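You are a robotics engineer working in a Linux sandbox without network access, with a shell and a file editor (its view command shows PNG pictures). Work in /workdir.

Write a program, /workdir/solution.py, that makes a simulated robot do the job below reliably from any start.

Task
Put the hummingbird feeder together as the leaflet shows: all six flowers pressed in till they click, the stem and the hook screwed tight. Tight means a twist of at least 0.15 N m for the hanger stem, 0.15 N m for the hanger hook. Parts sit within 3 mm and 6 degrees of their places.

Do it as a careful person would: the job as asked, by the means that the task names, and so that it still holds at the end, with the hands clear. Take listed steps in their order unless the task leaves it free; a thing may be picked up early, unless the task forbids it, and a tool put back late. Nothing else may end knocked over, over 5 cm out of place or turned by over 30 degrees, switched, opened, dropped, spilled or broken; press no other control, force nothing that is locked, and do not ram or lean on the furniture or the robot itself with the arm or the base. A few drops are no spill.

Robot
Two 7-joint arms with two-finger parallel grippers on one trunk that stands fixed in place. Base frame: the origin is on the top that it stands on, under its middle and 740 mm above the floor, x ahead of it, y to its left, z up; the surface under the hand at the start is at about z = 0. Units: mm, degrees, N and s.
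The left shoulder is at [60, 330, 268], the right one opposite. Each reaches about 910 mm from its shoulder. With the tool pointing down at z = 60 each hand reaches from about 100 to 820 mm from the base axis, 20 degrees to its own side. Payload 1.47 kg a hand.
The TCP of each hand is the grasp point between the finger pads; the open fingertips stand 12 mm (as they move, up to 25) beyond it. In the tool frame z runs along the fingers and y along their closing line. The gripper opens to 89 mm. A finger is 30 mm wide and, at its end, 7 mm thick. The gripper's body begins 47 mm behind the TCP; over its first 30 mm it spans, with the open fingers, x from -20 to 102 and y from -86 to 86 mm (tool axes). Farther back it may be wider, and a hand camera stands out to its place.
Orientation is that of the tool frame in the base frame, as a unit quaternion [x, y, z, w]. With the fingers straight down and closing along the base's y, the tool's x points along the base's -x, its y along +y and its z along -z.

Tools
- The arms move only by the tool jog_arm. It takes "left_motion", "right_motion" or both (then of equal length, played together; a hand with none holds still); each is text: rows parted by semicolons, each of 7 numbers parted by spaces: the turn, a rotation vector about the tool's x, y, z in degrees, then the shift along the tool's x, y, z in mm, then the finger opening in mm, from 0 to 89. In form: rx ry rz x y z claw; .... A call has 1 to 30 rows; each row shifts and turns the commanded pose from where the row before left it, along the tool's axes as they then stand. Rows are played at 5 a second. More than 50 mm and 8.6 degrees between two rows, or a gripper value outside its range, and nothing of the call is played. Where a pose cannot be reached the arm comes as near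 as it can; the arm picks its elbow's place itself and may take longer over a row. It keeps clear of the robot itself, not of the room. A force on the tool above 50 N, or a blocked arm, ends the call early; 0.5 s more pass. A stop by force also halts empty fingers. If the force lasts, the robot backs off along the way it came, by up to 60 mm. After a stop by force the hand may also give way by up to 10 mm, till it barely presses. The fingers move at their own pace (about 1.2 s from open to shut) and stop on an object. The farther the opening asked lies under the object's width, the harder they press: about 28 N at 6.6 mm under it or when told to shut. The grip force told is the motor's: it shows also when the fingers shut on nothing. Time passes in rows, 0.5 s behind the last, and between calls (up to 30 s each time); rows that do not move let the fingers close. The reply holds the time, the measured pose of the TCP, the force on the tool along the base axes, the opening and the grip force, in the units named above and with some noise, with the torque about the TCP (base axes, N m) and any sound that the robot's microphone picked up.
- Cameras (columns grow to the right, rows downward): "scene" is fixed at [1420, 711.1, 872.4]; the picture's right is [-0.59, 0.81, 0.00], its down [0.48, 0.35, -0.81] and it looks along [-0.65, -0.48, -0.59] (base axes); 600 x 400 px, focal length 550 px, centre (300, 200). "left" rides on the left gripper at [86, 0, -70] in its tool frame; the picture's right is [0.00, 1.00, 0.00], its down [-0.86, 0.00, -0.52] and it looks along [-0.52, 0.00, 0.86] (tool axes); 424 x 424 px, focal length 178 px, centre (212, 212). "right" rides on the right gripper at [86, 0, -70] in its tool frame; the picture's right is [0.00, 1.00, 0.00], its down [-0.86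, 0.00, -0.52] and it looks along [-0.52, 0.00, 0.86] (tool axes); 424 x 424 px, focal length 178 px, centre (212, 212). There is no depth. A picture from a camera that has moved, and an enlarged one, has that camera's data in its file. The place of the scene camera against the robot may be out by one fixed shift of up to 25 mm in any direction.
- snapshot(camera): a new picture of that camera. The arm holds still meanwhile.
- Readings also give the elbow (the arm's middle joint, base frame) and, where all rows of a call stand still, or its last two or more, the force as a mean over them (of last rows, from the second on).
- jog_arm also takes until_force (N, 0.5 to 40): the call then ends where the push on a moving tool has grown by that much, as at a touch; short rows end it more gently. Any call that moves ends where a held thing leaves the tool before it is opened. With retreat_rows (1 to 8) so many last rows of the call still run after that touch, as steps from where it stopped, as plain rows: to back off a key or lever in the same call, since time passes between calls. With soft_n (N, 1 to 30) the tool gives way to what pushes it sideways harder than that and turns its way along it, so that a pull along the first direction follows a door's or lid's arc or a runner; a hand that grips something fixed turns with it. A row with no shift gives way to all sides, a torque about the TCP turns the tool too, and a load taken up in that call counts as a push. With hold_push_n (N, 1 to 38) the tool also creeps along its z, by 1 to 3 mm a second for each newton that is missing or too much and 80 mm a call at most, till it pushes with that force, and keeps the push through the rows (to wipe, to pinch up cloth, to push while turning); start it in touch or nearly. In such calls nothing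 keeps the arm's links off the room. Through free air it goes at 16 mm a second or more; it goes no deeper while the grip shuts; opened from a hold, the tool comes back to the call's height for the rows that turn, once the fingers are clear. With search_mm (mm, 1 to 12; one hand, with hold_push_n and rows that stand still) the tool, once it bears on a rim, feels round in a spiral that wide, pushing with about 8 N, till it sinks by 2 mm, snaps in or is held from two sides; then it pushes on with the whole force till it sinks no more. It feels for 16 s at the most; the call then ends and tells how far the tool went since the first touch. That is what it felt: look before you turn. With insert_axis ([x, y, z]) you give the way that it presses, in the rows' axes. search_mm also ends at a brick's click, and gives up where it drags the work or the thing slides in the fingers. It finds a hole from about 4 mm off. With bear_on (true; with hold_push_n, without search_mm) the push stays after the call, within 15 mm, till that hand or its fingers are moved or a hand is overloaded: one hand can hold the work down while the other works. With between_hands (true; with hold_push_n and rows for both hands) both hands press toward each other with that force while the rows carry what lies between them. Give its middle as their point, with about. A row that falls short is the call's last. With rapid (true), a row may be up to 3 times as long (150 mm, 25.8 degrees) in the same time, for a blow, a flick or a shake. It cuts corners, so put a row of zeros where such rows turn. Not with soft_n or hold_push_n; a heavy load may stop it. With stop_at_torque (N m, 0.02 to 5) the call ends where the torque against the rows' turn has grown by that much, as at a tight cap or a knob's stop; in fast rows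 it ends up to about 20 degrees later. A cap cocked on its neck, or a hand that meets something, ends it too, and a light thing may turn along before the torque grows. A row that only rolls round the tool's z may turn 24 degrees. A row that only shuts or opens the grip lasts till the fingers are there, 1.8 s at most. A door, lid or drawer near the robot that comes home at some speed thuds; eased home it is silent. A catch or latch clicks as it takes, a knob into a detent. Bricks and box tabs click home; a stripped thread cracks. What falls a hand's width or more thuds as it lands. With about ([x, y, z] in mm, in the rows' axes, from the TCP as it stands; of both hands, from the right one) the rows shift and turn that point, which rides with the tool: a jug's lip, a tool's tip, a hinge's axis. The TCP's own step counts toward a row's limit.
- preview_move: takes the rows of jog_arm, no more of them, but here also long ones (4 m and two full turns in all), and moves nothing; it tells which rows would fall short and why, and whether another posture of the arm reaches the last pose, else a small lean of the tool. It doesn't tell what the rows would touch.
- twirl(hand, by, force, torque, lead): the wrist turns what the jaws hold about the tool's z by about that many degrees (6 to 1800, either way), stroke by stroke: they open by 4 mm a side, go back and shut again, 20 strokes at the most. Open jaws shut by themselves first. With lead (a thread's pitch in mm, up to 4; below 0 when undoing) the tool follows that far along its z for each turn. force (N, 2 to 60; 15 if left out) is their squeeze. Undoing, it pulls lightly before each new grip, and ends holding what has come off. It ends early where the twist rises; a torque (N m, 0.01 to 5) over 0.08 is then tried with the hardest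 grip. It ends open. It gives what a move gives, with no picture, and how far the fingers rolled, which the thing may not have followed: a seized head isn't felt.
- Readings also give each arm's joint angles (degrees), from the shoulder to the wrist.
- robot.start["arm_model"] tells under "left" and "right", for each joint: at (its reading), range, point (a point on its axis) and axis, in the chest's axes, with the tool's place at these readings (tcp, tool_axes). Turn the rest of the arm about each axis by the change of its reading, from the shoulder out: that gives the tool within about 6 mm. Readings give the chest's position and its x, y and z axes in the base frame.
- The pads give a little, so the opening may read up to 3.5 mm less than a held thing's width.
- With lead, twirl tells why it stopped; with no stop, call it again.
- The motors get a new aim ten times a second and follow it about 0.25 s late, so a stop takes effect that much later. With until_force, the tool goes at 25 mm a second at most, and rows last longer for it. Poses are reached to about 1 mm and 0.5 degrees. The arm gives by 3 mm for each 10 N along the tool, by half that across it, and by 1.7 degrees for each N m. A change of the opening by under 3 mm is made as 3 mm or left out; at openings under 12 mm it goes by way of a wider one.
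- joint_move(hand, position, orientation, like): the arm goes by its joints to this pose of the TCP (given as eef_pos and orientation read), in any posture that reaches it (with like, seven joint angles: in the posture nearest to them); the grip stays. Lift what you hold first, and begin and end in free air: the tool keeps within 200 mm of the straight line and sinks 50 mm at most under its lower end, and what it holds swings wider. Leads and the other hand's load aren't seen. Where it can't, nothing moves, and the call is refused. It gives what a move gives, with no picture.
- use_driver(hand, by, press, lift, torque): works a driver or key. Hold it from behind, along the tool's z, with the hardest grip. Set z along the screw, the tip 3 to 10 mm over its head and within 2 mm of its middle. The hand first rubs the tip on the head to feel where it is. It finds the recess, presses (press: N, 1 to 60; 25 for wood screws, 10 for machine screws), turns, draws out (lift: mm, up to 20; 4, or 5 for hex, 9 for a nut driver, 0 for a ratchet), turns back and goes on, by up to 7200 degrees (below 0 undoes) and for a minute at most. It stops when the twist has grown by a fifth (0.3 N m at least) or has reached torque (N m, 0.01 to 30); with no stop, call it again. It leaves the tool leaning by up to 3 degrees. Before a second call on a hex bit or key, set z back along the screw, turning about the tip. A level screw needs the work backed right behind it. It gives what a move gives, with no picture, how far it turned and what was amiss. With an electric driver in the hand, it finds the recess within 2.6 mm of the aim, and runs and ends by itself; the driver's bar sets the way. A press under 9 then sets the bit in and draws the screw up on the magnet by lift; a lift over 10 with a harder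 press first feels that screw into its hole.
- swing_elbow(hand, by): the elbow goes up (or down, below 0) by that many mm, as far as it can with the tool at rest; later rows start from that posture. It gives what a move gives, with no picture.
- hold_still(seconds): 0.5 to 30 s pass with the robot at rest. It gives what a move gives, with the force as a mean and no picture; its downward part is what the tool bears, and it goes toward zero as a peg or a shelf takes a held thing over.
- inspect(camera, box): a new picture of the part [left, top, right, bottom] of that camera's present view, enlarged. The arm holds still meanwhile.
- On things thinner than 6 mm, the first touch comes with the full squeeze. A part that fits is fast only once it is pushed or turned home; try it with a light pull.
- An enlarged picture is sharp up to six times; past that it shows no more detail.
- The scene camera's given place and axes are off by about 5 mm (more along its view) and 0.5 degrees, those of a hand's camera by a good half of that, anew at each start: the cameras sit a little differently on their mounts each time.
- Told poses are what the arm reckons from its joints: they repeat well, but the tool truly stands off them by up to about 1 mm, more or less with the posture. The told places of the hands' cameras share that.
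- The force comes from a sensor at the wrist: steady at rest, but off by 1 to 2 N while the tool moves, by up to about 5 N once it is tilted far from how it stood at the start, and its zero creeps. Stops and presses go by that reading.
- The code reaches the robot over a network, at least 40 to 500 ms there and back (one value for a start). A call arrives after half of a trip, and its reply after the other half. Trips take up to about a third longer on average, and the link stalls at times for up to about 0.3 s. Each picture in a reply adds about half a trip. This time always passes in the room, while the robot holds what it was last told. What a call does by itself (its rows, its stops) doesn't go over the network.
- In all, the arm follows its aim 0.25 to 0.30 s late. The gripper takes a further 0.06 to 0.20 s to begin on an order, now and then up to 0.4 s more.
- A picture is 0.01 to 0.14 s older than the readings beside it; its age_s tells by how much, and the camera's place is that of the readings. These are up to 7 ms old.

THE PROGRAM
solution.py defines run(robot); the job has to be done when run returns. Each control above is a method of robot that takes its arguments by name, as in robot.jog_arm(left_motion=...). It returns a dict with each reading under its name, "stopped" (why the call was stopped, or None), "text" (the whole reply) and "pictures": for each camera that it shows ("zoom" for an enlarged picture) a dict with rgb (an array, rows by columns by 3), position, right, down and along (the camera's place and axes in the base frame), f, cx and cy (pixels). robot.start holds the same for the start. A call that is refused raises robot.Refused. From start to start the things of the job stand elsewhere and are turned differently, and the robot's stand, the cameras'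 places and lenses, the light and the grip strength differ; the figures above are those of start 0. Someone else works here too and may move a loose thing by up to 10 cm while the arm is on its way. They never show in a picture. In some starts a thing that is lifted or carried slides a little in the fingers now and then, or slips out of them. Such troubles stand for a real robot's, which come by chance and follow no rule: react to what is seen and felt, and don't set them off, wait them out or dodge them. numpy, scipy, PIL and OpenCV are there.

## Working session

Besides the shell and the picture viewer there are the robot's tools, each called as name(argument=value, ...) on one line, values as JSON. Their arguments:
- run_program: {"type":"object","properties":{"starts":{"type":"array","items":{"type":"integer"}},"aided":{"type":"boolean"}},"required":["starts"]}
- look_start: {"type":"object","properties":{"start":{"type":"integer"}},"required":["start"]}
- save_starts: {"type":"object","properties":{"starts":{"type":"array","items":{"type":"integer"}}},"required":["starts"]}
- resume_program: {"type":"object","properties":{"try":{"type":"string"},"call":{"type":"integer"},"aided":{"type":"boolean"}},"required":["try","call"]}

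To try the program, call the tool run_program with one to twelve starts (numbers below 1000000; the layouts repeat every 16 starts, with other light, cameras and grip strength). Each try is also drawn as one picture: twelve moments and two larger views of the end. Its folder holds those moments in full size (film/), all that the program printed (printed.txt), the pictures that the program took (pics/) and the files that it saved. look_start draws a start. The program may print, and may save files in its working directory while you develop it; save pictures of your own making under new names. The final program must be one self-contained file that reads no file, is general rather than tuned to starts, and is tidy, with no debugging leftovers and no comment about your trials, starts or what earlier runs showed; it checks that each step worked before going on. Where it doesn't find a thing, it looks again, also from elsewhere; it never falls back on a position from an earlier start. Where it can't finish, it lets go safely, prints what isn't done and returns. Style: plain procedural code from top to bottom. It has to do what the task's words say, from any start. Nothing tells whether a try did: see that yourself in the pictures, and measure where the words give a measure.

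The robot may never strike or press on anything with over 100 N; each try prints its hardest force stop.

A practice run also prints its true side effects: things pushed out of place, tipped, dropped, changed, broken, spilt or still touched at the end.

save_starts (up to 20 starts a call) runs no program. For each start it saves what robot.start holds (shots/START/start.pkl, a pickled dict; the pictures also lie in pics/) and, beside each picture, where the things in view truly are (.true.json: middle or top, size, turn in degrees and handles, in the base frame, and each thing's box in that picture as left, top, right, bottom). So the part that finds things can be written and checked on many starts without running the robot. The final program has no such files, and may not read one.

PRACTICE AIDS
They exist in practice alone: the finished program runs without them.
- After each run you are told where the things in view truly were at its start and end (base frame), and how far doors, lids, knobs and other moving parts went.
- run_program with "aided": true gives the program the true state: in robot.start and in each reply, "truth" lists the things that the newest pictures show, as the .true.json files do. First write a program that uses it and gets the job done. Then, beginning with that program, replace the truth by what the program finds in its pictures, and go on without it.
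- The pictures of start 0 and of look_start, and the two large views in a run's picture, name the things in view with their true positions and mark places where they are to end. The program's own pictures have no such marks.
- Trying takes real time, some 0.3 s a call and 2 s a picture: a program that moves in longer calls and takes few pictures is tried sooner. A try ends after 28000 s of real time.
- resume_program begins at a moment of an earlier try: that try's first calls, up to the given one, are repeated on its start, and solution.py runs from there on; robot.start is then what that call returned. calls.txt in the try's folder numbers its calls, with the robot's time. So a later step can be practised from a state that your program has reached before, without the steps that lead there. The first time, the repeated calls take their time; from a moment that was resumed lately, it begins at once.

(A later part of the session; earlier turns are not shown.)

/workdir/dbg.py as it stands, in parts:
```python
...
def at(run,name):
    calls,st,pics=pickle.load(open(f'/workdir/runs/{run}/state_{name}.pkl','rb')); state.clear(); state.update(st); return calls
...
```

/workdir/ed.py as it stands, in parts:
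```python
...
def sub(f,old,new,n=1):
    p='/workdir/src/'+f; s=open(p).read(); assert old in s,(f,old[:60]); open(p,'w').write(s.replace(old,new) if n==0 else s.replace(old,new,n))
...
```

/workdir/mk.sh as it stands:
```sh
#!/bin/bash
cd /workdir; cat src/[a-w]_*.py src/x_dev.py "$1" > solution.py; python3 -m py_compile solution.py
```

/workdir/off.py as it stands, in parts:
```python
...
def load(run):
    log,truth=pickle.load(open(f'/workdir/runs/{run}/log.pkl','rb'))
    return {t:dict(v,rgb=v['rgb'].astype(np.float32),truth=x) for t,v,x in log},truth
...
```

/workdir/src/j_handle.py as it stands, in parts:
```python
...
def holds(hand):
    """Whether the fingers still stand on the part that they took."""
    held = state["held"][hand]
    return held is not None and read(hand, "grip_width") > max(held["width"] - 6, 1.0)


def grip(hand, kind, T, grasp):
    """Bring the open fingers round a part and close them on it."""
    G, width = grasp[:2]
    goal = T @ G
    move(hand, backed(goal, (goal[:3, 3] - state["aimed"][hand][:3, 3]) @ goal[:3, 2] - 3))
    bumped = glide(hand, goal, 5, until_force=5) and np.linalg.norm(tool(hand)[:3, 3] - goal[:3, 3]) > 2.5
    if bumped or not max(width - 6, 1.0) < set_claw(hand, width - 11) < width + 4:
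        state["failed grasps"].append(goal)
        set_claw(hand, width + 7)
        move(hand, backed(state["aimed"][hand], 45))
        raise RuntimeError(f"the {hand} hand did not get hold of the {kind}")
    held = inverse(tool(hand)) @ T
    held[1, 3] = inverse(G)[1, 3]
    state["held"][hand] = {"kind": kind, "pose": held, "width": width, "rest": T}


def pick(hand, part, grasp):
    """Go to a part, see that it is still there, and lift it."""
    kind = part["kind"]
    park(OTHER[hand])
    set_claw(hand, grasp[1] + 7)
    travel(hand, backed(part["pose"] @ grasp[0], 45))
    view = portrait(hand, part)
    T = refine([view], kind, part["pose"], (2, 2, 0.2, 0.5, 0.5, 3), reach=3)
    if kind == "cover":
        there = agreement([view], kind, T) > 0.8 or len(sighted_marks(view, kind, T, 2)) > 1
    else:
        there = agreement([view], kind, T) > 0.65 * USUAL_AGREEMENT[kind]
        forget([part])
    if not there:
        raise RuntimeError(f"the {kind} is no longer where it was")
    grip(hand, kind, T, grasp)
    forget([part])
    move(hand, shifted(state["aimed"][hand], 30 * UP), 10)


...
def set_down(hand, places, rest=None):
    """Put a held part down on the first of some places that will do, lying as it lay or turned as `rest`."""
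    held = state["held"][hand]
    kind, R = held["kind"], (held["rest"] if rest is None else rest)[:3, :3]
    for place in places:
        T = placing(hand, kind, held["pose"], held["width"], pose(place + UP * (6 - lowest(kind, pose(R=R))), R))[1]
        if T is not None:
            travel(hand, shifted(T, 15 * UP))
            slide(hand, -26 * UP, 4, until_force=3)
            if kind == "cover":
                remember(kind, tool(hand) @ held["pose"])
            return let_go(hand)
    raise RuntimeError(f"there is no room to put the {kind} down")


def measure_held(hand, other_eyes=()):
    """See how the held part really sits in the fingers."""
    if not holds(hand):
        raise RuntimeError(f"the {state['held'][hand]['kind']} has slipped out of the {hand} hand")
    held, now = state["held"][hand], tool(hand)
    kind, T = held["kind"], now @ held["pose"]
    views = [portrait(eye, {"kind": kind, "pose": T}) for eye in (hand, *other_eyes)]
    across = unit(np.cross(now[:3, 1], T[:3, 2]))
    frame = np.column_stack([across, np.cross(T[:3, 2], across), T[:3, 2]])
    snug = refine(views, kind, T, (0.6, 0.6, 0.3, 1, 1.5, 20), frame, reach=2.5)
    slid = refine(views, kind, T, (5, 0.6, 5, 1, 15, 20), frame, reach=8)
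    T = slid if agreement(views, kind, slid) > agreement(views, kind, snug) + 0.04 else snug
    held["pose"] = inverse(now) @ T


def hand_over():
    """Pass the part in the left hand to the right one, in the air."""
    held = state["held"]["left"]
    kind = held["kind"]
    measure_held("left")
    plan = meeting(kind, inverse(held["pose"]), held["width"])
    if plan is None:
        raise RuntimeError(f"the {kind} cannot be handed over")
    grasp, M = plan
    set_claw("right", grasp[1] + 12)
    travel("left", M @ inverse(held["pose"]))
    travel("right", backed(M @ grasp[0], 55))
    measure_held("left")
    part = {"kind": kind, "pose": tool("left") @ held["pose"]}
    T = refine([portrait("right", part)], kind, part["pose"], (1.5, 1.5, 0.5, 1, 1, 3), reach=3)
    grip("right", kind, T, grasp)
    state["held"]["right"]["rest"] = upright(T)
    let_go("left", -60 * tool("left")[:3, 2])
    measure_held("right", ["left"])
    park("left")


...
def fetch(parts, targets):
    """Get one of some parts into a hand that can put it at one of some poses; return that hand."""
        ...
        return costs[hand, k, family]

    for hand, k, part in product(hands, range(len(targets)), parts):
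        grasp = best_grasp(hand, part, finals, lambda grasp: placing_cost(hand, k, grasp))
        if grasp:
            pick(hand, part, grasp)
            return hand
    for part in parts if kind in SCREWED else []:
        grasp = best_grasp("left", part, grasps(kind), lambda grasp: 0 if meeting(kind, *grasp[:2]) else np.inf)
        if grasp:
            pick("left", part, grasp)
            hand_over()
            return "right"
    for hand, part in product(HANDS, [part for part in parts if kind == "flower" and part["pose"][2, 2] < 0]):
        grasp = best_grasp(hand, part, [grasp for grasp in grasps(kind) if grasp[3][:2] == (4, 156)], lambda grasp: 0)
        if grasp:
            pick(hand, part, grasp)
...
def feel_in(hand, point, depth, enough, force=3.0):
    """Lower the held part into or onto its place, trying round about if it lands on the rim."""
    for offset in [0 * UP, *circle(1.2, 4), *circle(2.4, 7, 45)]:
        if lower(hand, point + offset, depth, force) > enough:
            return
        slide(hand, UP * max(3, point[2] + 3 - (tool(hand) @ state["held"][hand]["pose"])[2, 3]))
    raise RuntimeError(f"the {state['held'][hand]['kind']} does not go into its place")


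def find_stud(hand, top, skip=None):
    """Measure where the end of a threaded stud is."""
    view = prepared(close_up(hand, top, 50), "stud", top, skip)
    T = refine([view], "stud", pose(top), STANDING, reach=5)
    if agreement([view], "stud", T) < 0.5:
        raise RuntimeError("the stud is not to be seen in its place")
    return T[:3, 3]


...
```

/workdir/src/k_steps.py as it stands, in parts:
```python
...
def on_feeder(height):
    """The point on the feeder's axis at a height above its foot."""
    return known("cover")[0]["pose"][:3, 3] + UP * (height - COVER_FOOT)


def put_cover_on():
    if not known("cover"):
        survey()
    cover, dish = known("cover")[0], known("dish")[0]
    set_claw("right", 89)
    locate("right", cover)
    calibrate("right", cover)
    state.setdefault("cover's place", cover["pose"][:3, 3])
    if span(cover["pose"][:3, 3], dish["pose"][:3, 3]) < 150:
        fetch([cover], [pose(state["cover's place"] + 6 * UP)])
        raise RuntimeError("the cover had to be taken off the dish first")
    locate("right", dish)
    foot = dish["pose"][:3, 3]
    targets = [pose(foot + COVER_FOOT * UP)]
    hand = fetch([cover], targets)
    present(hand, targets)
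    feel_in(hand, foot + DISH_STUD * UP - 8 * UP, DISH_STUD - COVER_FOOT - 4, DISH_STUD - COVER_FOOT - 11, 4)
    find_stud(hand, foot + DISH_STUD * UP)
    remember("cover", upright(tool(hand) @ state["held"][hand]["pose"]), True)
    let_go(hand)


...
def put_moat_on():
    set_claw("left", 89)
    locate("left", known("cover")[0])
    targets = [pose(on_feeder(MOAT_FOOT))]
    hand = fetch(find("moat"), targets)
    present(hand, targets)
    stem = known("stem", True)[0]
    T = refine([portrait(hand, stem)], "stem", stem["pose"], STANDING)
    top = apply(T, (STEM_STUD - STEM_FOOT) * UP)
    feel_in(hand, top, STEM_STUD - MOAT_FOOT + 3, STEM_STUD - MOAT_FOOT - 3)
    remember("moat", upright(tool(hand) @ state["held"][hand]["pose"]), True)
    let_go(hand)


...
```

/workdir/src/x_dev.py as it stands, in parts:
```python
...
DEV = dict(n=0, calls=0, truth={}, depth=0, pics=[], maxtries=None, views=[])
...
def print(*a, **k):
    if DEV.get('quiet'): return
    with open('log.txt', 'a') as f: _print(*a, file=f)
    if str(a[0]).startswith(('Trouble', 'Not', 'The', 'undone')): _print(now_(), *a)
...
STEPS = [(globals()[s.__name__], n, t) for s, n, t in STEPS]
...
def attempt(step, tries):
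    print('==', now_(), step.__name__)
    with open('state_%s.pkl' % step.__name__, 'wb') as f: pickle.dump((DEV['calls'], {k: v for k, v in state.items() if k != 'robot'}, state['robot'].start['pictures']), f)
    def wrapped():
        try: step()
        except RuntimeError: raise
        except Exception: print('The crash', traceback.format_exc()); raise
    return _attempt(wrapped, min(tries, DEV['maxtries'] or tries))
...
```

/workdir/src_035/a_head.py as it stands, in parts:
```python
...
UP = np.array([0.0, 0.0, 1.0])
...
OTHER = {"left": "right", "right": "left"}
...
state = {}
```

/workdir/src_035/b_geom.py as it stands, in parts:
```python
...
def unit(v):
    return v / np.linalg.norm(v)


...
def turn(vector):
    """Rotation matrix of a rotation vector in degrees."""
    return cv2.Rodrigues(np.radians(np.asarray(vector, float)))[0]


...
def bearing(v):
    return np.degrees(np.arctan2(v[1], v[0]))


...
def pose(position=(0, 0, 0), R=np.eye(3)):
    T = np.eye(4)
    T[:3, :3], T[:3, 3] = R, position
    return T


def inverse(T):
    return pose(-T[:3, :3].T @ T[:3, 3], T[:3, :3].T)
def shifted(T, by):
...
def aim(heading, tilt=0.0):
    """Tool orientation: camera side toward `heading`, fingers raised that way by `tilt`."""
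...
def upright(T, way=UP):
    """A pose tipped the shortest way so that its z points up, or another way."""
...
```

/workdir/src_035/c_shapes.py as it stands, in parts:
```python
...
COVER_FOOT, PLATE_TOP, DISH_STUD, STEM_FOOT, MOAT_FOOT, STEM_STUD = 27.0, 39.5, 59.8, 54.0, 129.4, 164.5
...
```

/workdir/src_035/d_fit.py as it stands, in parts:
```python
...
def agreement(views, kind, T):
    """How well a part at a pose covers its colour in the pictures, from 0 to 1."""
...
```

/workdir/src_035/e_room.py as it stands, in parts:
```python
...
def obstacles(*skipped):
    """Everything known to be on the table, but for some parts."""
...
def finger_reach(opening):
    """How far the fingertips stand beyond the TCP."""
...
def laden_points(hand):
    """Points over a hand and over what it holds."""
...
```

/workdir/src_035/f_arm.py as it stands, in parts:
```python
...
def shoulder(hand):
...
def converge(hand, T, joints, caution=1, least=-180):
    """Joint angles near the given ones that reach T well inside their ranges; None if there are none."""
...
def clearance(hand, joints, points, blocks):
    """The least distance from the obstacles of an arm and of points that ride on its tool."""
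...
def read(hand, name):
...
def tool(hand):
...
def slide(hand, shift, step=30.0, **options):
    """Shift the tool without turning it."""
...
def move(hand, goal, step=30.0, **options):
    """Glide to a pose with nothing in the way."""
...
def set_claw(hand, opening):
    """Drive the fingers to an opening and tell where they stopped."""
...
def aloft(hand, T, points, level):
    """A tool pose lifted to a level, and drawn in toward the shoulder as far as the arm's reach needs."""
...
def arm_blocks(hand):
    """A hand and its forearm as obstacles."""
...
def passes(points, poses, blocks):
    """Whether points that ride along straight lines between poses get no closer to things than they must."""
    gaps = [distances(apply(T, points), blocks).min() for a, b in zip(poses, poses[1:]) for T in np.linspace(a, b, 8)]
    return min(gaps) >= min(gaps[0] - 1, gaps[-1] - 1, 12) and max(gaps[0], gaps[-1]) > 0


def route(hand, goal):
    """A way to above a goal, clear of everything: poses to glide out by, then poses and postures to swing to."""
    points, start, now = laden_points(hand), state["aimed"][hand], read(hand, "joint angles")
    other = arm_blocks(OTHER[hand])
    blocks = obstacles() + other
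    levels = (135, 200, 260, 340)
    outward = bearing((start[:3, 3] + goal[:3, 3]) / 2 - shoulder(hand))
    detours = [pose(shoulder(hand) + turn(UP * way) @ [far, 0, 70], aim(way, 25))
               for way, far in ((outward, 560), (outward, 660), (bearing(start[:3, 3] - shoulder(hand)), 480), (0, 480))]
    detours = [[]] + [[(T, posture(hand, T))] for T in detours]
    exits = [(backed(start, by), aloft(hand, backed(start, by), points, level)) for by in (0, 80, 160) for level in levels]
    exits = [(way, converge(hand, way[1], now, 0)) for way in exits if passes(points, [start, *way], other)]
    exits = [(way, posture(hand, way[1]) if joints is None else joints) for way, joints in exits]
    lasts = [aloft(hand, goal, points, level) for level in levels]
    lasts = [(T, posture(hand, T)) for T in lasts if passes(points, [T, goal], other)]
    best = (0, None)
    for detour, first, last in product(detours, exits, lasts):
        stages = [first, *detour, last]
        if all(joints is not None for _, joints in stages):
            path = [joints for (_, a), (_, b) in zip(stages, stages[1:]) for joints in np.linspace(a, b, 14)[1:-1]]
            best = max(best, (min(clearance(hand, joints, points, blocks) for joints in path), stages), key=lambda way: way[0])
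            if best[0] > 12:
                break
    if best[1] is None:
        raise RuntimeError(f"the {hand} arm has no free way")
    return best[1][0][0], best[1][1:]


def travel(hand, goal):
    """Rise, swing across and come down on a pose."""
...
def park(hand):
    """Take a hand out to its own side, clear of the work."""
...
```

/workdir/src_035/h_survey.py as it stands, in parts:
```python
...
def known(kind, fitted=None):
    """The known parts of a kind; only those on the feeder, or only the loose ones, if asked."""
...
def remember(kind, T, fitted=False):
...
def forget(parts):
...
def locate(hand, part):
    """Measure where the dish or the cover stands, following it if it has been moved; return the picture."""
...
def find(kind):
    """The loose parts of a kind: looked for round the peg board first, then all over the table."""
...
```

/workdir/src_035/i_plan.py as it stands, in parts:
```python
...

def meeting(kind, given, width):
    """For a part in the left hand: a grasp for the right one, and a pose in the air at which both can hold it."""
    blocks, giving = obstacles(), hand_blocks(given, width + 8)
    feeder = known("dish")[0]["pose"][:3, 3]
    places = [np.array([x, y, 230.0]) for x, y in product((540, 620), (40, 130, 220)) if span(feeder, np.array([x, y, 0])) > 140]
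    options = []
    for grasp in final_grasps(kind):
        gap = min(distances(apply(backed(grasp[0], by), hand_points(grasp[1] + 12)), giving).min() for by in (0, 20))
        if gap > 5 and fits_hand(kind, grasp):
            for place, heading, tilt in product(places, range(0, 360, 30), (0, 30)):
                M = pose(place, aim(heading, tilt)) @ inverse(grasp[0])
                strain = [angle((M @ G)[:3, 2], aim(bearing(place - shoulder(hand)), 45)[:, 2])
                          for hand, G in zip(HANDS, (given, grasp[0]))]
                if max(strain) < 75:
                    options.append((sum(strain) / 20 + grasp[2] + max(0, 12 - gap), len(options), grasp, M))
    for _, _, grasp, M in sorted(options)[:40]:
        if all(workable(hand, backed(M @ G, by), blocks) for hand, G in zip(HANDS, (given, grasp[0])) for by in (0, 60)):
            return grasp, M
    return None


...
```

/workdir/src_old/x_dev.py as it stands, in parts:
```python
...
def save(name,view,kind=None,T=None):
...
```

```bash
cd /workdir && python3 - <<'E'
from ed import *
sub('j_handle.py','if agreement([view], "stud", T) < 0.5:','if agreement([view], "stud", T) < 0.33:')
sub('k_steps.py','''    feel_in(hand, top, STEM_STUD - MOAT_FOOT + 3, STEM_STUD - MOAT_FOOT - 3)
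    remember("moat", upright(tool(hand) @ state["held"][hand]["pose"]), True)
''','''    feel_in(hand, top, 13, 10)
    slide(hand, -(STEM_STUD - MOAT_FOOT - 9) * UP, 4, until_force=9)
    T = carried(hand)
    if T[2, 3] > on_feeder(MOAT_FOOT + 3)[2]:
        raise RuntimeError("the moat does not go down to the stem's collar")
    remember("moat", upright(T), True)
''')
# one place that tells where the held part is, and that it is still there
sub('j_handle.py','''def grip(hand, kind, T, grasp):''','''def carried(hand):
    """The pose of the part in a hand, which must still be there."""
    if not holds(hand):
        raise RuntimeError(f"the {state['held'][hand]['kind']} has slipped out of the {hand} hand")
    return tool(hand) @ state["held"][hand]["pose"]


def grip(hand, kind, T, grasp):''')
sub('j_handle.py','''    if not holds(hand):
        raise RuntimeError(f"the {state['held'][hand]['kind']} has slipped out of the {hand} hand")
    held, now = state["held"][hand], tool(hand)
    kind, T = held["kind"], now @ held["pose"]
''','''    held, now = state["held"][hand], tool(hand)
    kind, T = held["kind"], carried(hand)
''')
sub('j_handle.py','''    if not holds(hand):
        raise RuntimeError(f"the {state['held'][hand]['kind']} has slipped out of the {hand} hand")
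    return point[2] - (tool(hand) @ state["held"][hand]["pose"])[2, 3]
''','''    return point[2] - carried(hand)[2, 3]
''')
sub('j_handle.py','point[2] + 3 - (tool(hand) @ state["held"][hand]["pose"])[2, 3]))','point[2] + 3 - carried(hand)[2, 3]))')
sub('j_handle.py','remember(kind, tool(hand) @ held["pose"])','remember(kind, carried(hand))')
sub('j_handle.py','"pose": tool("left") @ held["pose"]}','"pose": carried("left")}')
sub('k_steps.py','upright(tool(hand) @ state["held"][hand]["pose"]), True)','upright(carried(hand)), True)')
# hand-over: plan with more room than is needed later
sub('i_plan.py','def meeting(kind, given, width):','def meeting(kind, given, width, room):')
sub('i_plan.py','if gap > 5 and fits_hand','if gap > room and fits_hand')
sub('j_handle.py','meeting(kind, inverse(held["pose"]), held["width"])','meeting(kind, inverse(held["pose"]), held["width"], 3.5)')
sub('j_handle.py','meeting(kind, *grasp[:2]) else','meeting(kind, *grasp[:2], 5) else')
# in from the edge
sub('j_handle.py','''    move(hand, shifted(state["aimed"][hand], 30 * UP), 10)
''','''    move(hand, shifted(state["aimed"][hand], 40 * UP), 10)
    inward = state["fixtures"]["board"][0, 3] - state["aimed"][hand][0, 3]
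    ways = steps_aside(hand, [[share * inward, 0, rise] for share in (1, 0.6) for rise in (5, 25)]) if inward < -40 else []
    if ways and kind != "cover":
        move(hand, ways[0][0], 25)
''')
sub('j_handle.py','''"""Go to a part, see that it is still there, and lift it."""''','''"""Go to a part, see that it is still there, lift it, and bring it in from the table's edge."""''')
sub('f_arm.py','''def route(hand, goal):''','''def steps_aside(hand, shifts):
    """For those of some shifts that a hand can make on a straight line, the pose and the posture that they lead to."""
    start, points, blocks = state["aimed"][hand], laden_points(hand), obstacles() + arm_blocks(OTHER[hand])
    ends = [(shifted(start, shift), converge(hand, shifted(start, shift), read(hand, "joint angles"), 0.5)) for shift in shifts]
    return [(T, joints) for T, joints in ends
            if joints is not None and clearance(hand, joints, points, blocks) > 12 and passes(points, [start, T], blocks)]


def route(hand, goal):''')
sub('f_arm.py','''    lasts = [aloft(hand, goal, points, level) for level in levels]
''','''    inward = unit((shoulder(hand) - start[:3, 3]) * [1, 1, 0])
    exits += [([T], joints) for T, joints in steps_aside(hand, [by * inward + rise * UP for by in (50, 110) for rise in (15, 70)])]
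    lasts = [aloft(hand, goal, points, level) for level in levels]
''')
sub('f_arm.py','for T in np.linspace(a, b, 8)]\n    return min(gaps)','for T in np.linspace(a, b, 10)]\n    return min(gaps)')
E
cat >> t21.py <<'E'
w,st=route(h,goal); print([T[:3,3] for T in w],[(T[:3,3],j) for T,j in st])
at('032_start100','free1'); h='left'; print(tool(h)[:3,3], read(h,'joint angles')); w,st=route(h,goal); print([T[:3,3] for T in w],[(T[:3,3],j) for T,j in st])
E
python3 t21.py | tail -3; python3 -c "
import pickle; s=pickle.load(open('shots/0/start.pkl','rb')); print(s['arm_model']['left']['range'])"
```

```text
[array([ 611.4, -103.1,  218.5])] [(array([330., 520., 300.]), array([-35.2, -29.2,  -0. , 132.4,   0. ,  76.8,  -0. ]))]
[329.6 521.  300.4] [ 19.1 -41.1 -39.8 130.9 -25.   83.6  25. ]
[array([330., 520., 300.]), array([330., 520., 300.])] [(array([330., 520., 300.]), array([-35.1, -29.2,   0. , 132.4,  -0. ,  76.8,  -0. ]))]
[[-175.0, 175.0], [-116.0, 118.0], [-175.0, 175.0], [-3.0, 181.0], [-175.0, 175.0], [-95.0, 178.0], [-175.0, 175.0]]
```

```bash
cd /workdir && cat > e.py <<'E'
def load_(robot, folder, name):
    calls, st, pictures = pickle.load(open('/workdir/runs/%s/state_%s.pkl' % (folder, name), 'rb'))
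    state.update(st, robot=robot); robot.start = dict(robot.start, pictures=pictures); DEV['calls'] = calls
def rest_(name):
    undone = STEPS[[s[0].__name__ for s in STEPS].index(name):]
    while undone and attempt(*undone[0][:2]): undone.pop(0)
    attempt(free_hands, 2); print('undone', [s[2] for s in undone])
def run(robot):
    t = robot.start['time']
    if abs(t - 449) < 6:
        load_(robot, '035_start112', 'free1')
        set_claw('left', 89)
        parts = find('flower'); c = on_feeder(0)
        hand = fetch(parts, [pose(c + [0, 54, 33])])
        way = unit(np.array([1.0, -0.6, 0]))
        set_down(hand, [c + 150 * way])
        set_claw(hand, 0)
        T = pose(c + 190 * way + UP * (4 + finger_reach(0)), aim(bearing(way)))
        park(hand); hand = 'right'; set_claw(hand, 0)
        travel(hand, T); slide(hand, -70 * way, 5, until_force=3); move(hand, shifted(state['aimed'][hand], 60 * UP + 10 * way))
        park(hand)
        attempt(set_flowers, 6); attempt(free_hands, 2)
    else:
        load_(robot, '035_start125', 'screw_stem_on')
        set_claw('right', 89)
        locate('right', known('cover')[0])
        hand = fetch(find('stem'), [pose(on_feeder(60))])
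        move(hand, shifted(state['aimed'][hand], 40 * UP))
        move(hand, state['aimed'][hand] @ pose(R=turn([0, 15, 0])))
        set_claw(hand, 60); state['held'][hand] = None
        park(hand)
        hand = fetch(find('moat'), [pose(on_feeder(129))])
        move(hand, shifted(state['aimed'][hand], 70 * UP))
        move(hand, state['aimed'][hand] @ pose(R=turn([0, 25, 0])))
        set_claw(hand, 89); state['held'][hand] = None
        park(hand); forget(known('stem', False) + known('moat', False) + known('hook', False))
        rest_('screw_stem_on')
E
./mk.sh e.py; grep "^==" runs/035_start125/log.txt; sed -n 260,264p runs/035_start112/calls.txt; python3 - <<'E'
import pickle
for r,n in (('035_start112','free1'),('035_start125','screw_stem_on')):
    c,s,_=pickle.load(open(f'/workdir/runs/{r}/state_{n}.pkl','rb')); print(c,s['reading']['time'])
E
grep -n " 500\.\| 49[0-9]\.[0-9] s" runs/035_start125/calls.txt
```

```text
== [c0 t0] survey
== [c12 t19] put_cover_on
== [c48 t71] set_flowers
== [c261 t406] press_flowers
== [c304 t468] screw_stem_on
== [c376 t612] put_moat_on
== [c400 t650] screw_hook_on
== [c503 t851] free_hands
260 445.9 s jog_arm
261 447.4 s jog_arm
262 449.3 s jog_arm
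263 451.2 s jog_arm
264 452.9 s joint_move
262 449.3
304 468.4
316:316 490.6 s joint_move
317:317 492.4 s jog_arm
318:318 492.5 s inspect
319:319 493.7 s jog_arm
320:320 496.4 s jog_arm
321:321 498.1 s jog_arm
322:322 499.7 s jog_arm
```

resume_program(try="035_start112", call=262, aided=true)

```text
start 112: the program crashed; ended at 481 s after 17 calls; force stops 0; side effects: hf flower3 is still touched; picture: runs/036_start112/film.png
truly, at the start (base frame, mm): feeder dish middle [552.0, -6.0, 30.0], turned 171.0 degrees; feeder cover middle [634.0, -293.0, 24.0], turned 106.0 degrees; ant moat middle [480.0, 296.0, 25.0], turned 151.0 degrees; feeder flower middle [600.0, 166.0, 22.0], turned 27.0 degrees; feeder flower middle [569.0, 440.0, 22.0], turned 137.0 degrees; feeder flower middle [364.0, 298.0, 22.0], turned 148.0 degrees; feeder flower middle [365.0, 194.0, 19.0], turned 84.0 degrees; feeder flower middle [446.0, 147.0, 9.0], turned -106.0 degrees; feeder flower middle [664.0, 431.0, 22.0], turned 134.0 degrees; hanger stem middle [450.0, 220.0, 65.0], turned 90.0 degrees; hanger hook middle [690.0, 279.0, 12.0], turned -108.0 degrees; feeder leaflet middle [202.0, 8.0, 133.0], turned 81.0 degrees; white peg board middle [520.0, 305.0, 12.0], turned 90.0 degrees
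truly, at the end (base frame, mm): feeder dish middle [552.0, -4.0, 30.0], turned 171.0 degrees; feeder cover middle [552.0, -3.0, 41.0], turned 135.0 degrees; ant moat middle [480.0, 296.0, 25.0], turned 151.0 degrees; feeder flower middle [591.0, -41.0, 44.0], turned 17.0 degrees; feeder flower middle [566.0, 49.0, 44.0], turned 105.0 degrees; feeder flower middle [538.0, -55.0, 44.0], turned 114.0 degrees; feeder flower middle [373.0, 317.0, 60.0], turned 69.0 degrees; feeder flower middle [604.0, 11.0, 44.0], turned -101.0 degrees; feeder flower middle [500.0, -17.0, 44.0], turned 85.0 degrees; hanger stem middle [450.0, 220.0, 65.0], turned 90.0 degrees; hanger hook middle [690.0, 279.0, 12.0], turned -108.0 degrees; white peg board middle [520.0, 305.0, 12.0], turned 90.0 degrees; feeder leaflet middle [202.0, 8.0, 133.0], turned 81.0 degrees; white cutting board middle [537.0, -344.0, 5.0], turned 95.0 degrees
Traceback (most recent call last):
  File "solution.py", line 1932, in run
    set_down(hand, [c + 150 * way])
    ~~~~~~~~^^^^^^^^^^^^^^^^^^^^^^^
  File "solution.py", line 1851, in g
    try: out = f(*a, **k)
               ~^^^^^^^^^
  File "solution.py", line 1375, in set_down
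    raise RuntimeError(f"there is no room to put the {kind} down")
RuntimeError: there is no room to put the flower down
```

resume_program(try="035_start125", call=304, aided=true)

```text
start 125: the program ran to its end; ended at 1312 s after 420 calls; force stops 0; side effects: none; picture: runs/037_start125/film.png
truly, at the start (base frame, mm): feeder dish middle [594.0, -154.0, 30.0], turned 51.0 degrees; feeder cover middle [609.0, -408.0, 24.0], turned 163.0 degrees; ant moat middle [725.0, 85.0, 25.0], turned -96.0 degrees; feeder flower middle [431.0, 129.0, 22.0], turned 32.0 degrees; feeder flower middle [439.0, 47.0, 22.0], turned 15.0 degrees; feeder flower middle [707.0, 261.0, 19.0], turned 112.0 degrees; feeder flower middle [638.0, 215.0, 22.0], turned -152.0 degrees; feeder flower middle [561.0, 48.0, 22.0], turned 24.0 degrees; feeder flower middle [654.0, 312.0, 9.0], turned 145.0 degrees; hanger stem middle [497.0, 78.0, 65.0], turned 89.0 degrees; hanger hook middle [531.0, 143.0, 18.0], turned 11.0 degrees; feeder leaflet middle [263.0, -181.0, 133.0], turned 91.0 degrees; white cutting board middle [582.0, -436.0, 5.0], turned 95.0 degrees
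truly, at the end (base frame, mm): feeder dish middle [428.0, 135.0, 40.0], turned -50.0 degrees; feeder cover middle [428.0, 134.0, 51.0], turned 80.0 degrees; ant moat middle [572.0, 96.0, 32.0], turned -78.0 degrees; feeder flower middle [387.0, 169.0, 53.0], turned -81.0 degrees; feeder flower middle [418.0, 81.0, 53.0], turned -83.0 degrees; feeder flower middle [437.0, 187.0, 53.0], turned -82.0 degrees; feeder flower middle [469.0, 99.0, 53.0], turned 63.0 degrees; feeder flower middle [377.0, 116.0, 53.0], turned 23.0 degrees; feeder flower middle [479.0, 152.0, 53.0], turned -27.0 degrees; hanger stem middle [428.0, 135.0, 119.0], turned -2.0 degrees; hanger hook middle [531.0, 144.0, 18.0], turned 11.0 degrees; white cutting board middle [582.0, -436.0, 5.0], turned 95.0 degrees; feeder leaflet middle [263.0, -181.0, 133.0], turned 91.0 degrees
[c378 t595] Trouble: the left hand did not get hold of the stem.
[c400 t634] Trouble: the left hand did not get hold of the stem.
[c433 t691] Trouble: the stem has slipped out of the left hand.
[c455 t728] Trouble: the left hand did not get hold of the stem.
[c494 t798] Trouble: the stem had to be taken out into the open first.
[c640 t1147] Trouble: the thread of the stem does not catch.
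[c691 t1245] Trouble: the stem is no longer where it was.
[c723 t1309] Trouble: the right hand did not get hold of the stem.
[c724 t1312] undone ['screw the stem tight', 'put the moat on', 'screw the hook tight']
```

```bash
cd /workdir; cut -c1-210 runs/037_start125/log.txt | grep -v "free_hands"
```

```text
   [c309 t474] locate right d001 cover [603.3, -154.5, 27.1] tilt 0.0 agree 0.97 moved [0. 0. 0.] TRUE d=[ 0.3 -0.5 -4.2] tilt 0 
   [c322 t500] pick right (73.3, 0, 0, 16) w 19.5 hd 37 tl 0 d003 stem [497.1, 78.1, 8.2] tilt 0.3 agree 0.80 moved [-0.2 -0.1  0. ] 
   [c333 t516] examine d005 stem [514.9, 94.7, 21.3] tilt 87.8 agree 0.73 TRUE d=[ 0.4 -0.1 -1.5] tilt 88 
   [c342 t534] pick left (19, 12, 0, 11) w 55.0 hd -27 tl 11 d006 moat [725.9, 85.3, 10.4] tilt 2.5 agree 0.94 moved [ 0.6  0.  -0.2] 
== [c346 t542] screw_stem_on
   [c350 t545] locate right d007 cover [602.8, -154.0, 27.1] tilt 0.0 agree 0.98 moved [0. 0. 0.] TRUE d=[-0.2  0.  -4.2] tilt 0 
   [c358 t559] examine d009 stem [514.4, 94.9, 21.3] tilt 87.8 agree 0.71 TRUE d=[-0.1  0.1 -1.6] tilt 88 
   [c366 t574] examine d010 hook [526.0, 169.1, 21.9] tilt 101.9 agree 0.79 TRUE d=[-0.7  0.7 -1.6] tilt 101 
   [c370 t581] examine d011 moat [573.8, 85.5, 16.4] tilt 18.8 agree 0.97 TRUE d=[-0.   0.6 -1.4] tilt 19 
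     stop [c376 t592] stopped in row 9 (left force [527.5  96.5  53.5] F [0.4, -0.2, 0.8] Tz -0.01
   [c378 t595] pick FAILED d012 agree 0.71
Trouble: the left hand did not get hold of the stem.
   [c384 t602] locate right d013 cover [603.2, -154.2, 27.1] tilt 0.0 agree 0.98 moved [0. 0. 0.] TRUE d=[ 0.2 -0.2 -4.2] tilt 0 
   [c392 t617] examine d015 stem [514.6, 94.7, 21.0] tilt 87.8 agree 0.74 TRUE d=[-0.9 -0.1 -1.9] tilt 88 
     stop [c398 t631] stopped in row 10 (lef force [581.6 156.9  53. ] F [-0.3, 0.6, 1.6] Tz -0.02
   [c400 t634] pick FAILED d016 agree 0.73
Trouble: the left hand did not get hold of the stem.
   [c413 t655] survey {'board': ([568.0, 164.0], 0), 'leaflet': ([356.0, -178.0], 0)}[('dish', [605.0, -147.0]), ('cover', [606.0, -147.0]), ('flower', [660.0, -146.0]), ('flower', [633.0, -100.0]), ('flower', 
   [c417 t660] locate right d017 cover [601.9, -154.0, 27.1] tilt 0.0 agree 0.96 moved [-0.  0. -0.] TRUE d=[-1.1 -0.  -4.2] tilt 0 
   [c425 t674] examine d019 stem [514.3, 94.6, 21.3] tilt 87.9 agree 0.80 TRUE d=[-1.2 -0.2 -1.7] tilt 88 
     stop [c433 t691] stopped in row 5 (left  hand): the held thing left the tool; the commanded pose is now the measured one [569.7 138.9  90. ] F [-0.2, 0.2, 0.3] Tz -0.01
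   [c433 t691] pick FAILED d020 agree 0.79
Trouble: the stem has slipped out of the left hand.
   [c439 t698] locate right d021 cover [602.2, -154.3, 27.0] tilt 0.0 agree 0.97 moved [-0.  0. -0.] TRUE d=[-0.8 -0.3 -4.2] tilt 0 
   [c447 t712] examine d023 stem [520.3, 103.8, 21.4] tilt 87.2 agree 0.81 TRUE d=[-1.  -0.3 -1. ] tilt 87 
     stop [c453 t726] stopped in row 9 (left force [569.6 148.   53.1] F [0.0, 0.2, 0.3] Tz -0.01
   [c455 t728] pick FAILED d024 agree 0.75
Trouble: the left hand did not get hold of the stem.
   [c468 t749] survey {'board': ([568.0, 164.0], -1), 'leaflet': ([356.0, -176.0], 0)}[('dish', [602.0, -157.0]), ('cover', [602.0, -157.0]), ('flower', [656.0, -157.0]), ('flower', [629.0, -111.0]), ('flower',
   [c472 t755] locate right d025 cover [602.7, -153.7, 27.1] tilt 0.0 agree 0.98 moved [-0.  0.  0.] TRUE d=[-0.3  0.3 -4.2] tilt 0 
   [c480 t770] examine d027 stem [520.3, 103.9, 21.4] tilt 87.5 agree 0.81 TRUE d=[-0.1  0.2 -1.1] tilt 87 
   [c488 t788] pick left None w 13.3 hd -40 tl 0 d028 stem [520.8, 103.7, 21.4] tilt 87.5 agree 0.75 moved [ 0.6 -0.2 -0. ] 
     stop [c492 t795] stopped in row 8 (left force [421.7 149.8  52. ] F [0.2, 0.0, 0.9] Tz -0.01
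   [c494 t798] set_down  
Trouble: the stem had to be taken out into the open first.
   [c500 t807] locate right d029 cover [602.2, -154.3, 27.0] tilt 0.0 agree 0.97 moved [-0.  0. -0.] TRUE d=[-0.8 -0.3 -4.2] tilt 0 
   [c512 t829] examine d031 stem [438.3, 134.5, 21.9] tilt 92.4 agree 0.80 TRUE d=[-0.2 -0.  -1.5] tilt 92 
   [c520 t847] pick left (7, -96, 0, 6) w 25.7 hd -116 tl 4 d032 stem [438.5, 134.8, 21.6] tilt 92.2 agree 0.74 moved [ 0.2  0.3 -0.2] 
   [c521 t847] measure_held d033 stem agree 0.85 shift(tool) [-0.   0.1  0.2] axis change 0.3 w 25.7 TRUE d=[ 0.6  0.2 -1.4] tilt 92 
   [c527 t860] measure_held d034 stem agree 0.88 shift(tool) [-0.1 -0.1  0.1] axis change 0.1 w 25.7 TRUE d=[ 0.6 -1.7  0.2] tilt 30 
   [c535 t869] measure_held d035 stem agree 0.86 shift(tool) [-0.7 -0.7  0. ] axis change 0.4 w 19.5 TRUE d=[ 0.1  0.9 -0.5] tilt 30 
   [c537 t874] hand_over  
   [c540 t878] measure_held d036 stem agree 0.92 shift(tool) [-0.   0.1 -0. ] axis change 0.2 w 19.5 TRUE d=[-1.2  0.1 -1.2] tilt 0 
   [c541 t878] find_stud d037 stud [603.1, -153.4, 59.8] tilt 0.0 agree 0.76 moved [1.  0.9 0. ] 
   [c544 t884] borne 0.00 z 147.7 j7 -149 
     stop [c546 t887] stopped in row 5 (righ force [ 603.  -153.2  140.2] F [-0.5, -0.4, 0.2] Tz 0.01
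   [c546 t887] lower [ 603.1 -153.4   59.8] depth 2.6 hd 169 tl 0 
   [c548 t896] twist by 300 z 139.0 j7 134 F [-3.6 -1.   6. ] T [0.02, 0.05, 0.03] w 19.5 
   [c550 t900] borne -0.20 z 144.5 j7 134 
   [c554 t911] borne -0.10 z 148.6 j7 -134 
   [c556 t914] lower [ 603.1 -153.4   59.8] depth 3.5 hd 152 tl 0 
   [c558 t924] twist by 300 z 137.8 j7 147 F [-2.6 -1.1  7. ] T [0.03, 0.04, 0.03] w 19.5 
   [c560 t927] borne -0.20 z 142.0 j7 148 
   [c564 t939] borne -0.10 z 147.3 j7 -132 
   [c566 t942] lower [ 604.4 -153.4   59.8] depth 4.9 hd 151 tl 0 
   [c568 t951] twist by 300 z 136.9 j7 149 F [-0.8 -2.   4.7] T [0.07, 0.04, 0.03] w 19.5 
   [c570 t954] borne -0.10 z 141.3 j7 149 
   [c574 t966] borne 0.10 z 149.5 j7 -132 
   [c576 t968] lower [ 603.1 -152.1   59.8] depth 6.0 hd 150 tl 0 
   [c578 t978] twist by 300 z 136.1 j7 148 F [-0.9  1.1  3.3] T [0.04, 0.0, 0.03] w 19.5 
   [c580 t981] borne -0.50 z 140.6 j7 148 
   [c584 t992] borne -0.10 z 148.2 j7 -132 
   [c586 t995] lower [ 601.8 -153.4   59.8] depth 5.5 hd 149 tl 1 
   [c588 t1005] twist by 300 z 135.2 j7 148 F [-2.5  0.6  4. ] T [-0.04, -0.02, 0.02] w 19.5 
   [c590 t1009] borne -0.40 z 140.9 j7 148 
   [c594 t1020] borne 0.00 z 148.8 j7 -131 
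   [c596 t1023] lower [ 603.1 -154.7   59.8] depth 4.9 hd 147 tl 0 
   [c598 t1033] twist by 300 z 134.8 j7 148 F [-0.5 -0.5  2.6] T [0.14, 0.04, 0.13] w 19.1 
   [c600 t1037] borne -0.40 z 142.1 j7 149 
   [c604 t1048] borne -0.30 z 149.8 j7 -130 
   [c606 t1051] lower [ 604.7 -151.9   59.8] depth 6.1 hd 147 tl 0 
   [c608 t1061] twist by 300 z 134.7 j7 148 F [-1.7 -1.2  3.6] T [0.07, 0.08, -0.08] w 19.1 
   [c610 t1065] borne -0.10 z 141.1 j7 148 
   [c614 t1076] borne 0.00 z 148.4 j7 -129 
   [c616 t1079] lower [ 601.6 -151.9   59.8] depth 5.1 hd 145 tl 0 
   [c618 t1088] twist by 300 z 134.5 j7 148 F [-0.2  0.1  0. ] T [0.03, -0.02, 0.0] w 19.1 
   [c620 t1091] borne -0.30 z 141.8 j7 148 
   [c624 t1103] borne -0.10 z 149.3 j7 -129 
   [c626 t1106] lower [ 601.6 -155.    59.8] depth 5.6 hd 144 tl 0 
   [c628 t1116] twist by 300 z 134.3 j7 148 F [-1.9  0.8  2.6] T [0.09, -0.04, 0.0] w 19.1 
   [c630 t1120] borne -0.20 z 141.4 j7 149 
   [c634 t1131] borne 0.10 z 148.6 j7 -129 
   [c636 t1134] lower [ 604.7 -155.    59.8] depth 5.0 hd 143 tl 0 
   [c638 t1144] twist by 300 z 134.3 j7 149 F [-0.1 -0.3  0. ] T [0.02, -0.03, 0.0] w 19.1 
   [c640 t1147] borne -0.20 z 141.8 j7 149 
Trouble: the thread of the stem does not catch.
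     stop [c644 t1155] stopped in row 2 (righ force [435.8 140.2 129.9] F [-1.0, -1.6, -0.1] Tz 0.01
   [c646 t1159] set_down  
   [c658 t1180] survey {'board': ([568.0, 166.0], -1), 'leaflet': ([356.0, -180.0], 0)}[('dish', [417.0, 134.0]), ('cover', [417.0, 134.0]), ('flower', [471.0, 135.0]), ('flower', [444.0, 181.0]), ('flower', [3
   [c662 t1186] locate right d038 cover [427.8, 132.7, 27.0] tilt 0.0 agree 0.91 moved [-0.1  0.1  0. ] TRUE d=[  0.8  -1.3 -14.2] tilt 0 
   [c670 t1200] examine NOTHING at [342.6 140.9  22. ] d040 
   [c674 t1210] examine d041 stem [426.9, 136.1, 62.3] tilt 11.8 agree 0.82 TRUE d=[  1.3 -10.1  -2.7] tilt 0 
   [c676 t1216] examine NOTHING at [310.6 149.8  22. ] d041 
   [c681 t1224] examine NOTHING at [432.3 164.   22. ] d042 
   [c687 t1236] examine NOTHING at [571.2 120.4  22. ] d043 
   [c691 t1245] pick FAILED d044 agree 0.49
Trouble: the stem is no longer where it was.
   [c696 t1254] locate right d045 cover [427.5, 133.1, 27.0] tilt 0.0 agree 0.89 moved [ 0.1 -0.2  0. ] TRUE d=[  0.5  -0.9 -14.2] tilt 0 
   [c704 t1268] examine NOTHING at [342.6 141.2  22. ] d047 
   [c708 t1280] examine d048 stem [427.2, 135.8, 62.6] tilt 10.3 agree 0.83 TRUE d=[ 1.2 -9.  -2. ] tilt 0 
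   [c710 t1285] examine NOTHING at [309.3 150.4  22. ] d048 
   [c715 t1293] examine NOTHING at [569.5 121.   22. ] d049 
     stop [c721 t1306] stopped in row 5 (righ force [430.1 114.4 173.1] F [-1.3, 0.4, 0.1] Tz 0.01
   [c723 t1309] pick FAILED d050 agree 0.58
Trouble: the right hand did not get hold of the stem.
undone ['screw the stem tight', 'put the moat on', 'screw the hook tight']
```

View /workdir/runs/037_start125/film.png

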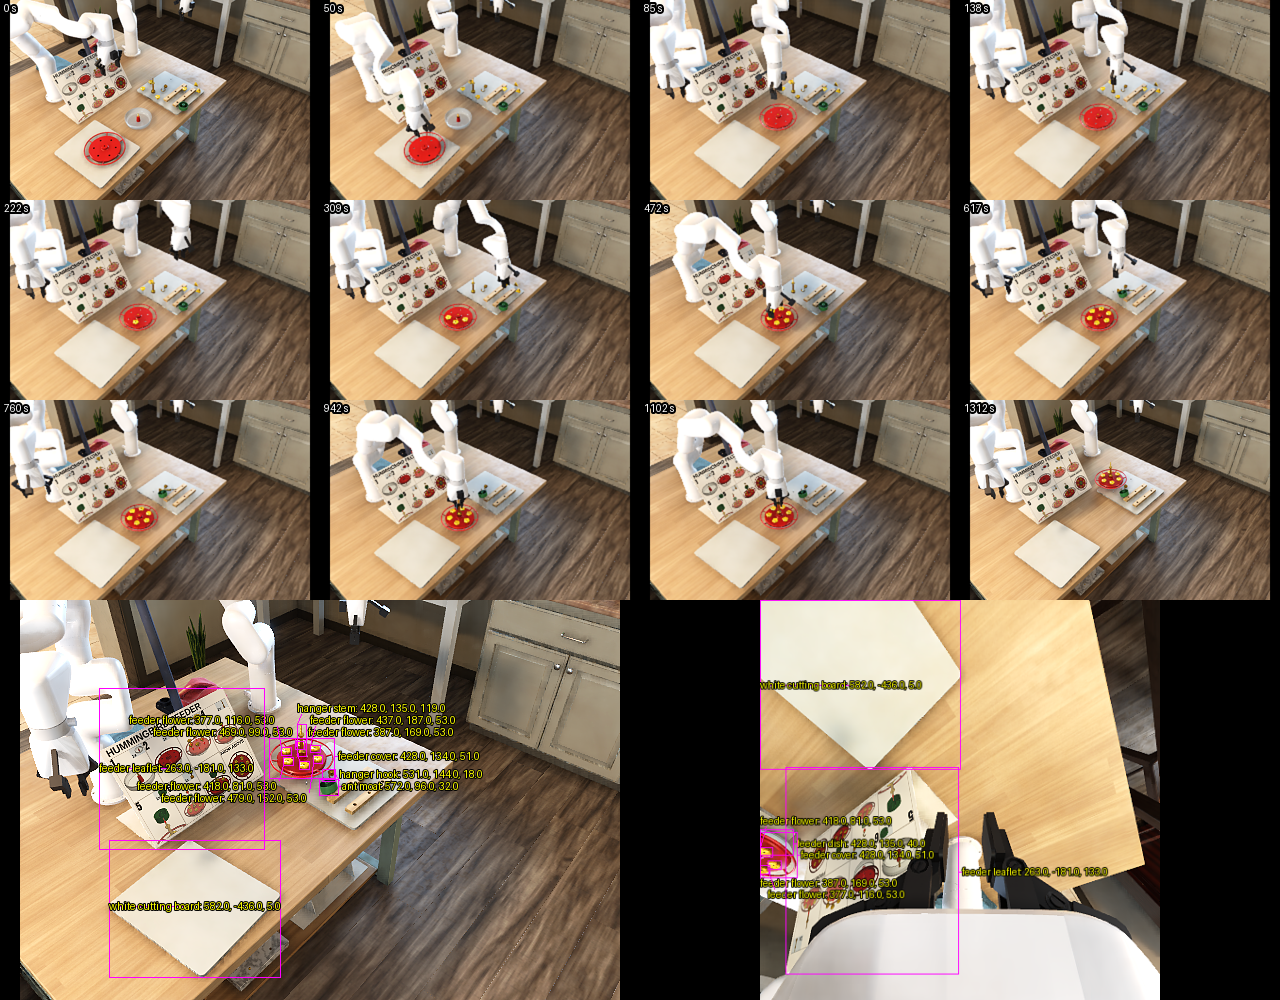

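```bash
cd /workdir && for f in runs/03[25]_start*/log.txt; do echo -n "${f:5:12} "; grep -h " borne \| lower .* 59.8\]\| lower .*16[45]\..\] .*hd 1\|twist by 300" $f | grep -v " j7 -1[0-9][0-9] F" | sed 's/.*\] *borne \([-0-9.]*\) z \([0-9.]*\).*/b\1@\2/; s/.*lower.*depth \([-0-9.]*\).*/d\1/; s/.*twist by 300 z \([0-9.]*\).*/t\1/' | awk '/^b/{n++} n>0 && (n%2==1 || /^b/){printf "%s ", $0}'; echo; done; python3 - <<'E'
from PIL import Image
import glob
fs=[glob.glob('runs/037_start125/d%03d*'%k)[0] for k in (12,16,20,24,28,32)]
o=Image.new('RGB',(424*3,424*2))
for k,f in enumerate(fs): o.paste(Image.open(f),(k%3*424,k//3*424))
o.save('v/m.jpg')
E
```

```text
032_start100 
032_start101 b-1.20@147.7 t138.2 b-4.30@141.8 b-0.70@216.8 d1.7 t208.8 b-5.00@213.0 
032_start102 b-1.30@147.4 t137.6 b-4.30@143.8 b-0.90@216.2 d0.8 t209.1 b-5.20@212.8 
032_start103 b-0.70@147.2 t137.9 b-3.50@142.7 b-0.50@216.3 d1.4 t208.7 b-4.70@213.4 
032_start104 b-1.70@146.8 t137.3 b-4.50@142.2 b-1.10@217.4 t209.5 b-5.50@213.1 
032_start106 b-1.50@147.1 t137.6 b-4.30@141.3 b-0.60@216.1 t209.1 b-4.80@213.4 
032_start107 b-0.50@149.7 t140.6 b-3.20@145.7 b0.10@217.2 t209.2 b-3.90@212.7 
032_start108 b-1.60@147.5 t138.0 b-4.30@142.4 b-0.70@215.7 d2.5 t208.2 b-4.90@211.9 
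032_start109 
032_start110 b-0.90@146.9 t136.4 b-3.50@140.6 b0.10@215.1 d4.1 t205.3 b-4.00@209.1 
032_start97/ b-1.00@147.1 t136.8 b-3.90@141.1 b-0.40@217.1 d1.8 t209.5 b-4.50@214.0 
032_start98/ b-1.40@151.2 t141.2 b-4.10@146.5 b-0.80@216.4 t207.8 b-5.20@213.1 
035_start111 b-0.60@146.6 t138.1 b-3.70@142.6 b-0.40@216.6 d1.6 t208.5 b-4.90@212.1 
035_start112 b-1.10@148.1 t137.6 b-3.90@142.3 b-0.50@216.1 t207.1 b-4.80@210.5 
035_start113 b-1.00@147.0 t138.4 b-3.60@143.5 b-0.20@216.2 d1.0 t209.7 b-4.70@214.4 
035_start114 b-0.80@147.7 t139.9 b-3.40@145.0 
035_start115 b-1.40@147.1 t137.3 b-4.00@141.7 
035_start116 b-1.60@147.1 t139.0 b-4.70@143.3 b-1.10@216.5 d1.7 t208.7 b-5.40@212.5 
035_start117 b-0.90@147.2 t137.5 b-4.00@142.2 b-0.40@216.2 d2.6 t207.9 b-4.70@211.5 
035_start120 b-1.40@147.7 t138.0 b-4.50@142.5 b-0.60@216.3 d0.7 t210.0 b-4.90@214.4 
035_start121 b-1.00@147.0 t138.1 b-3.90@141.8 b-0.60@216.4 d1.9 t208.7 b-4.70@212.5 
035_start125 b-0.90@147.1 t137.4 b-3.90@141.9 b-0.30@216.2 d1.6 t208.4 b-4.30@212.0 
035_start126 b-0.80@147.7 d2.5 t138.9 b-3.50@143.2 b-0.10@215.8 d-1.8 t211.7 b-4.20@215.7 
035_start127 b-1.40@147.4 t137.7 b-4.00@141.9 b-0.90@216.3 d1.7 t208.9 b-5.50@212.4 
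```

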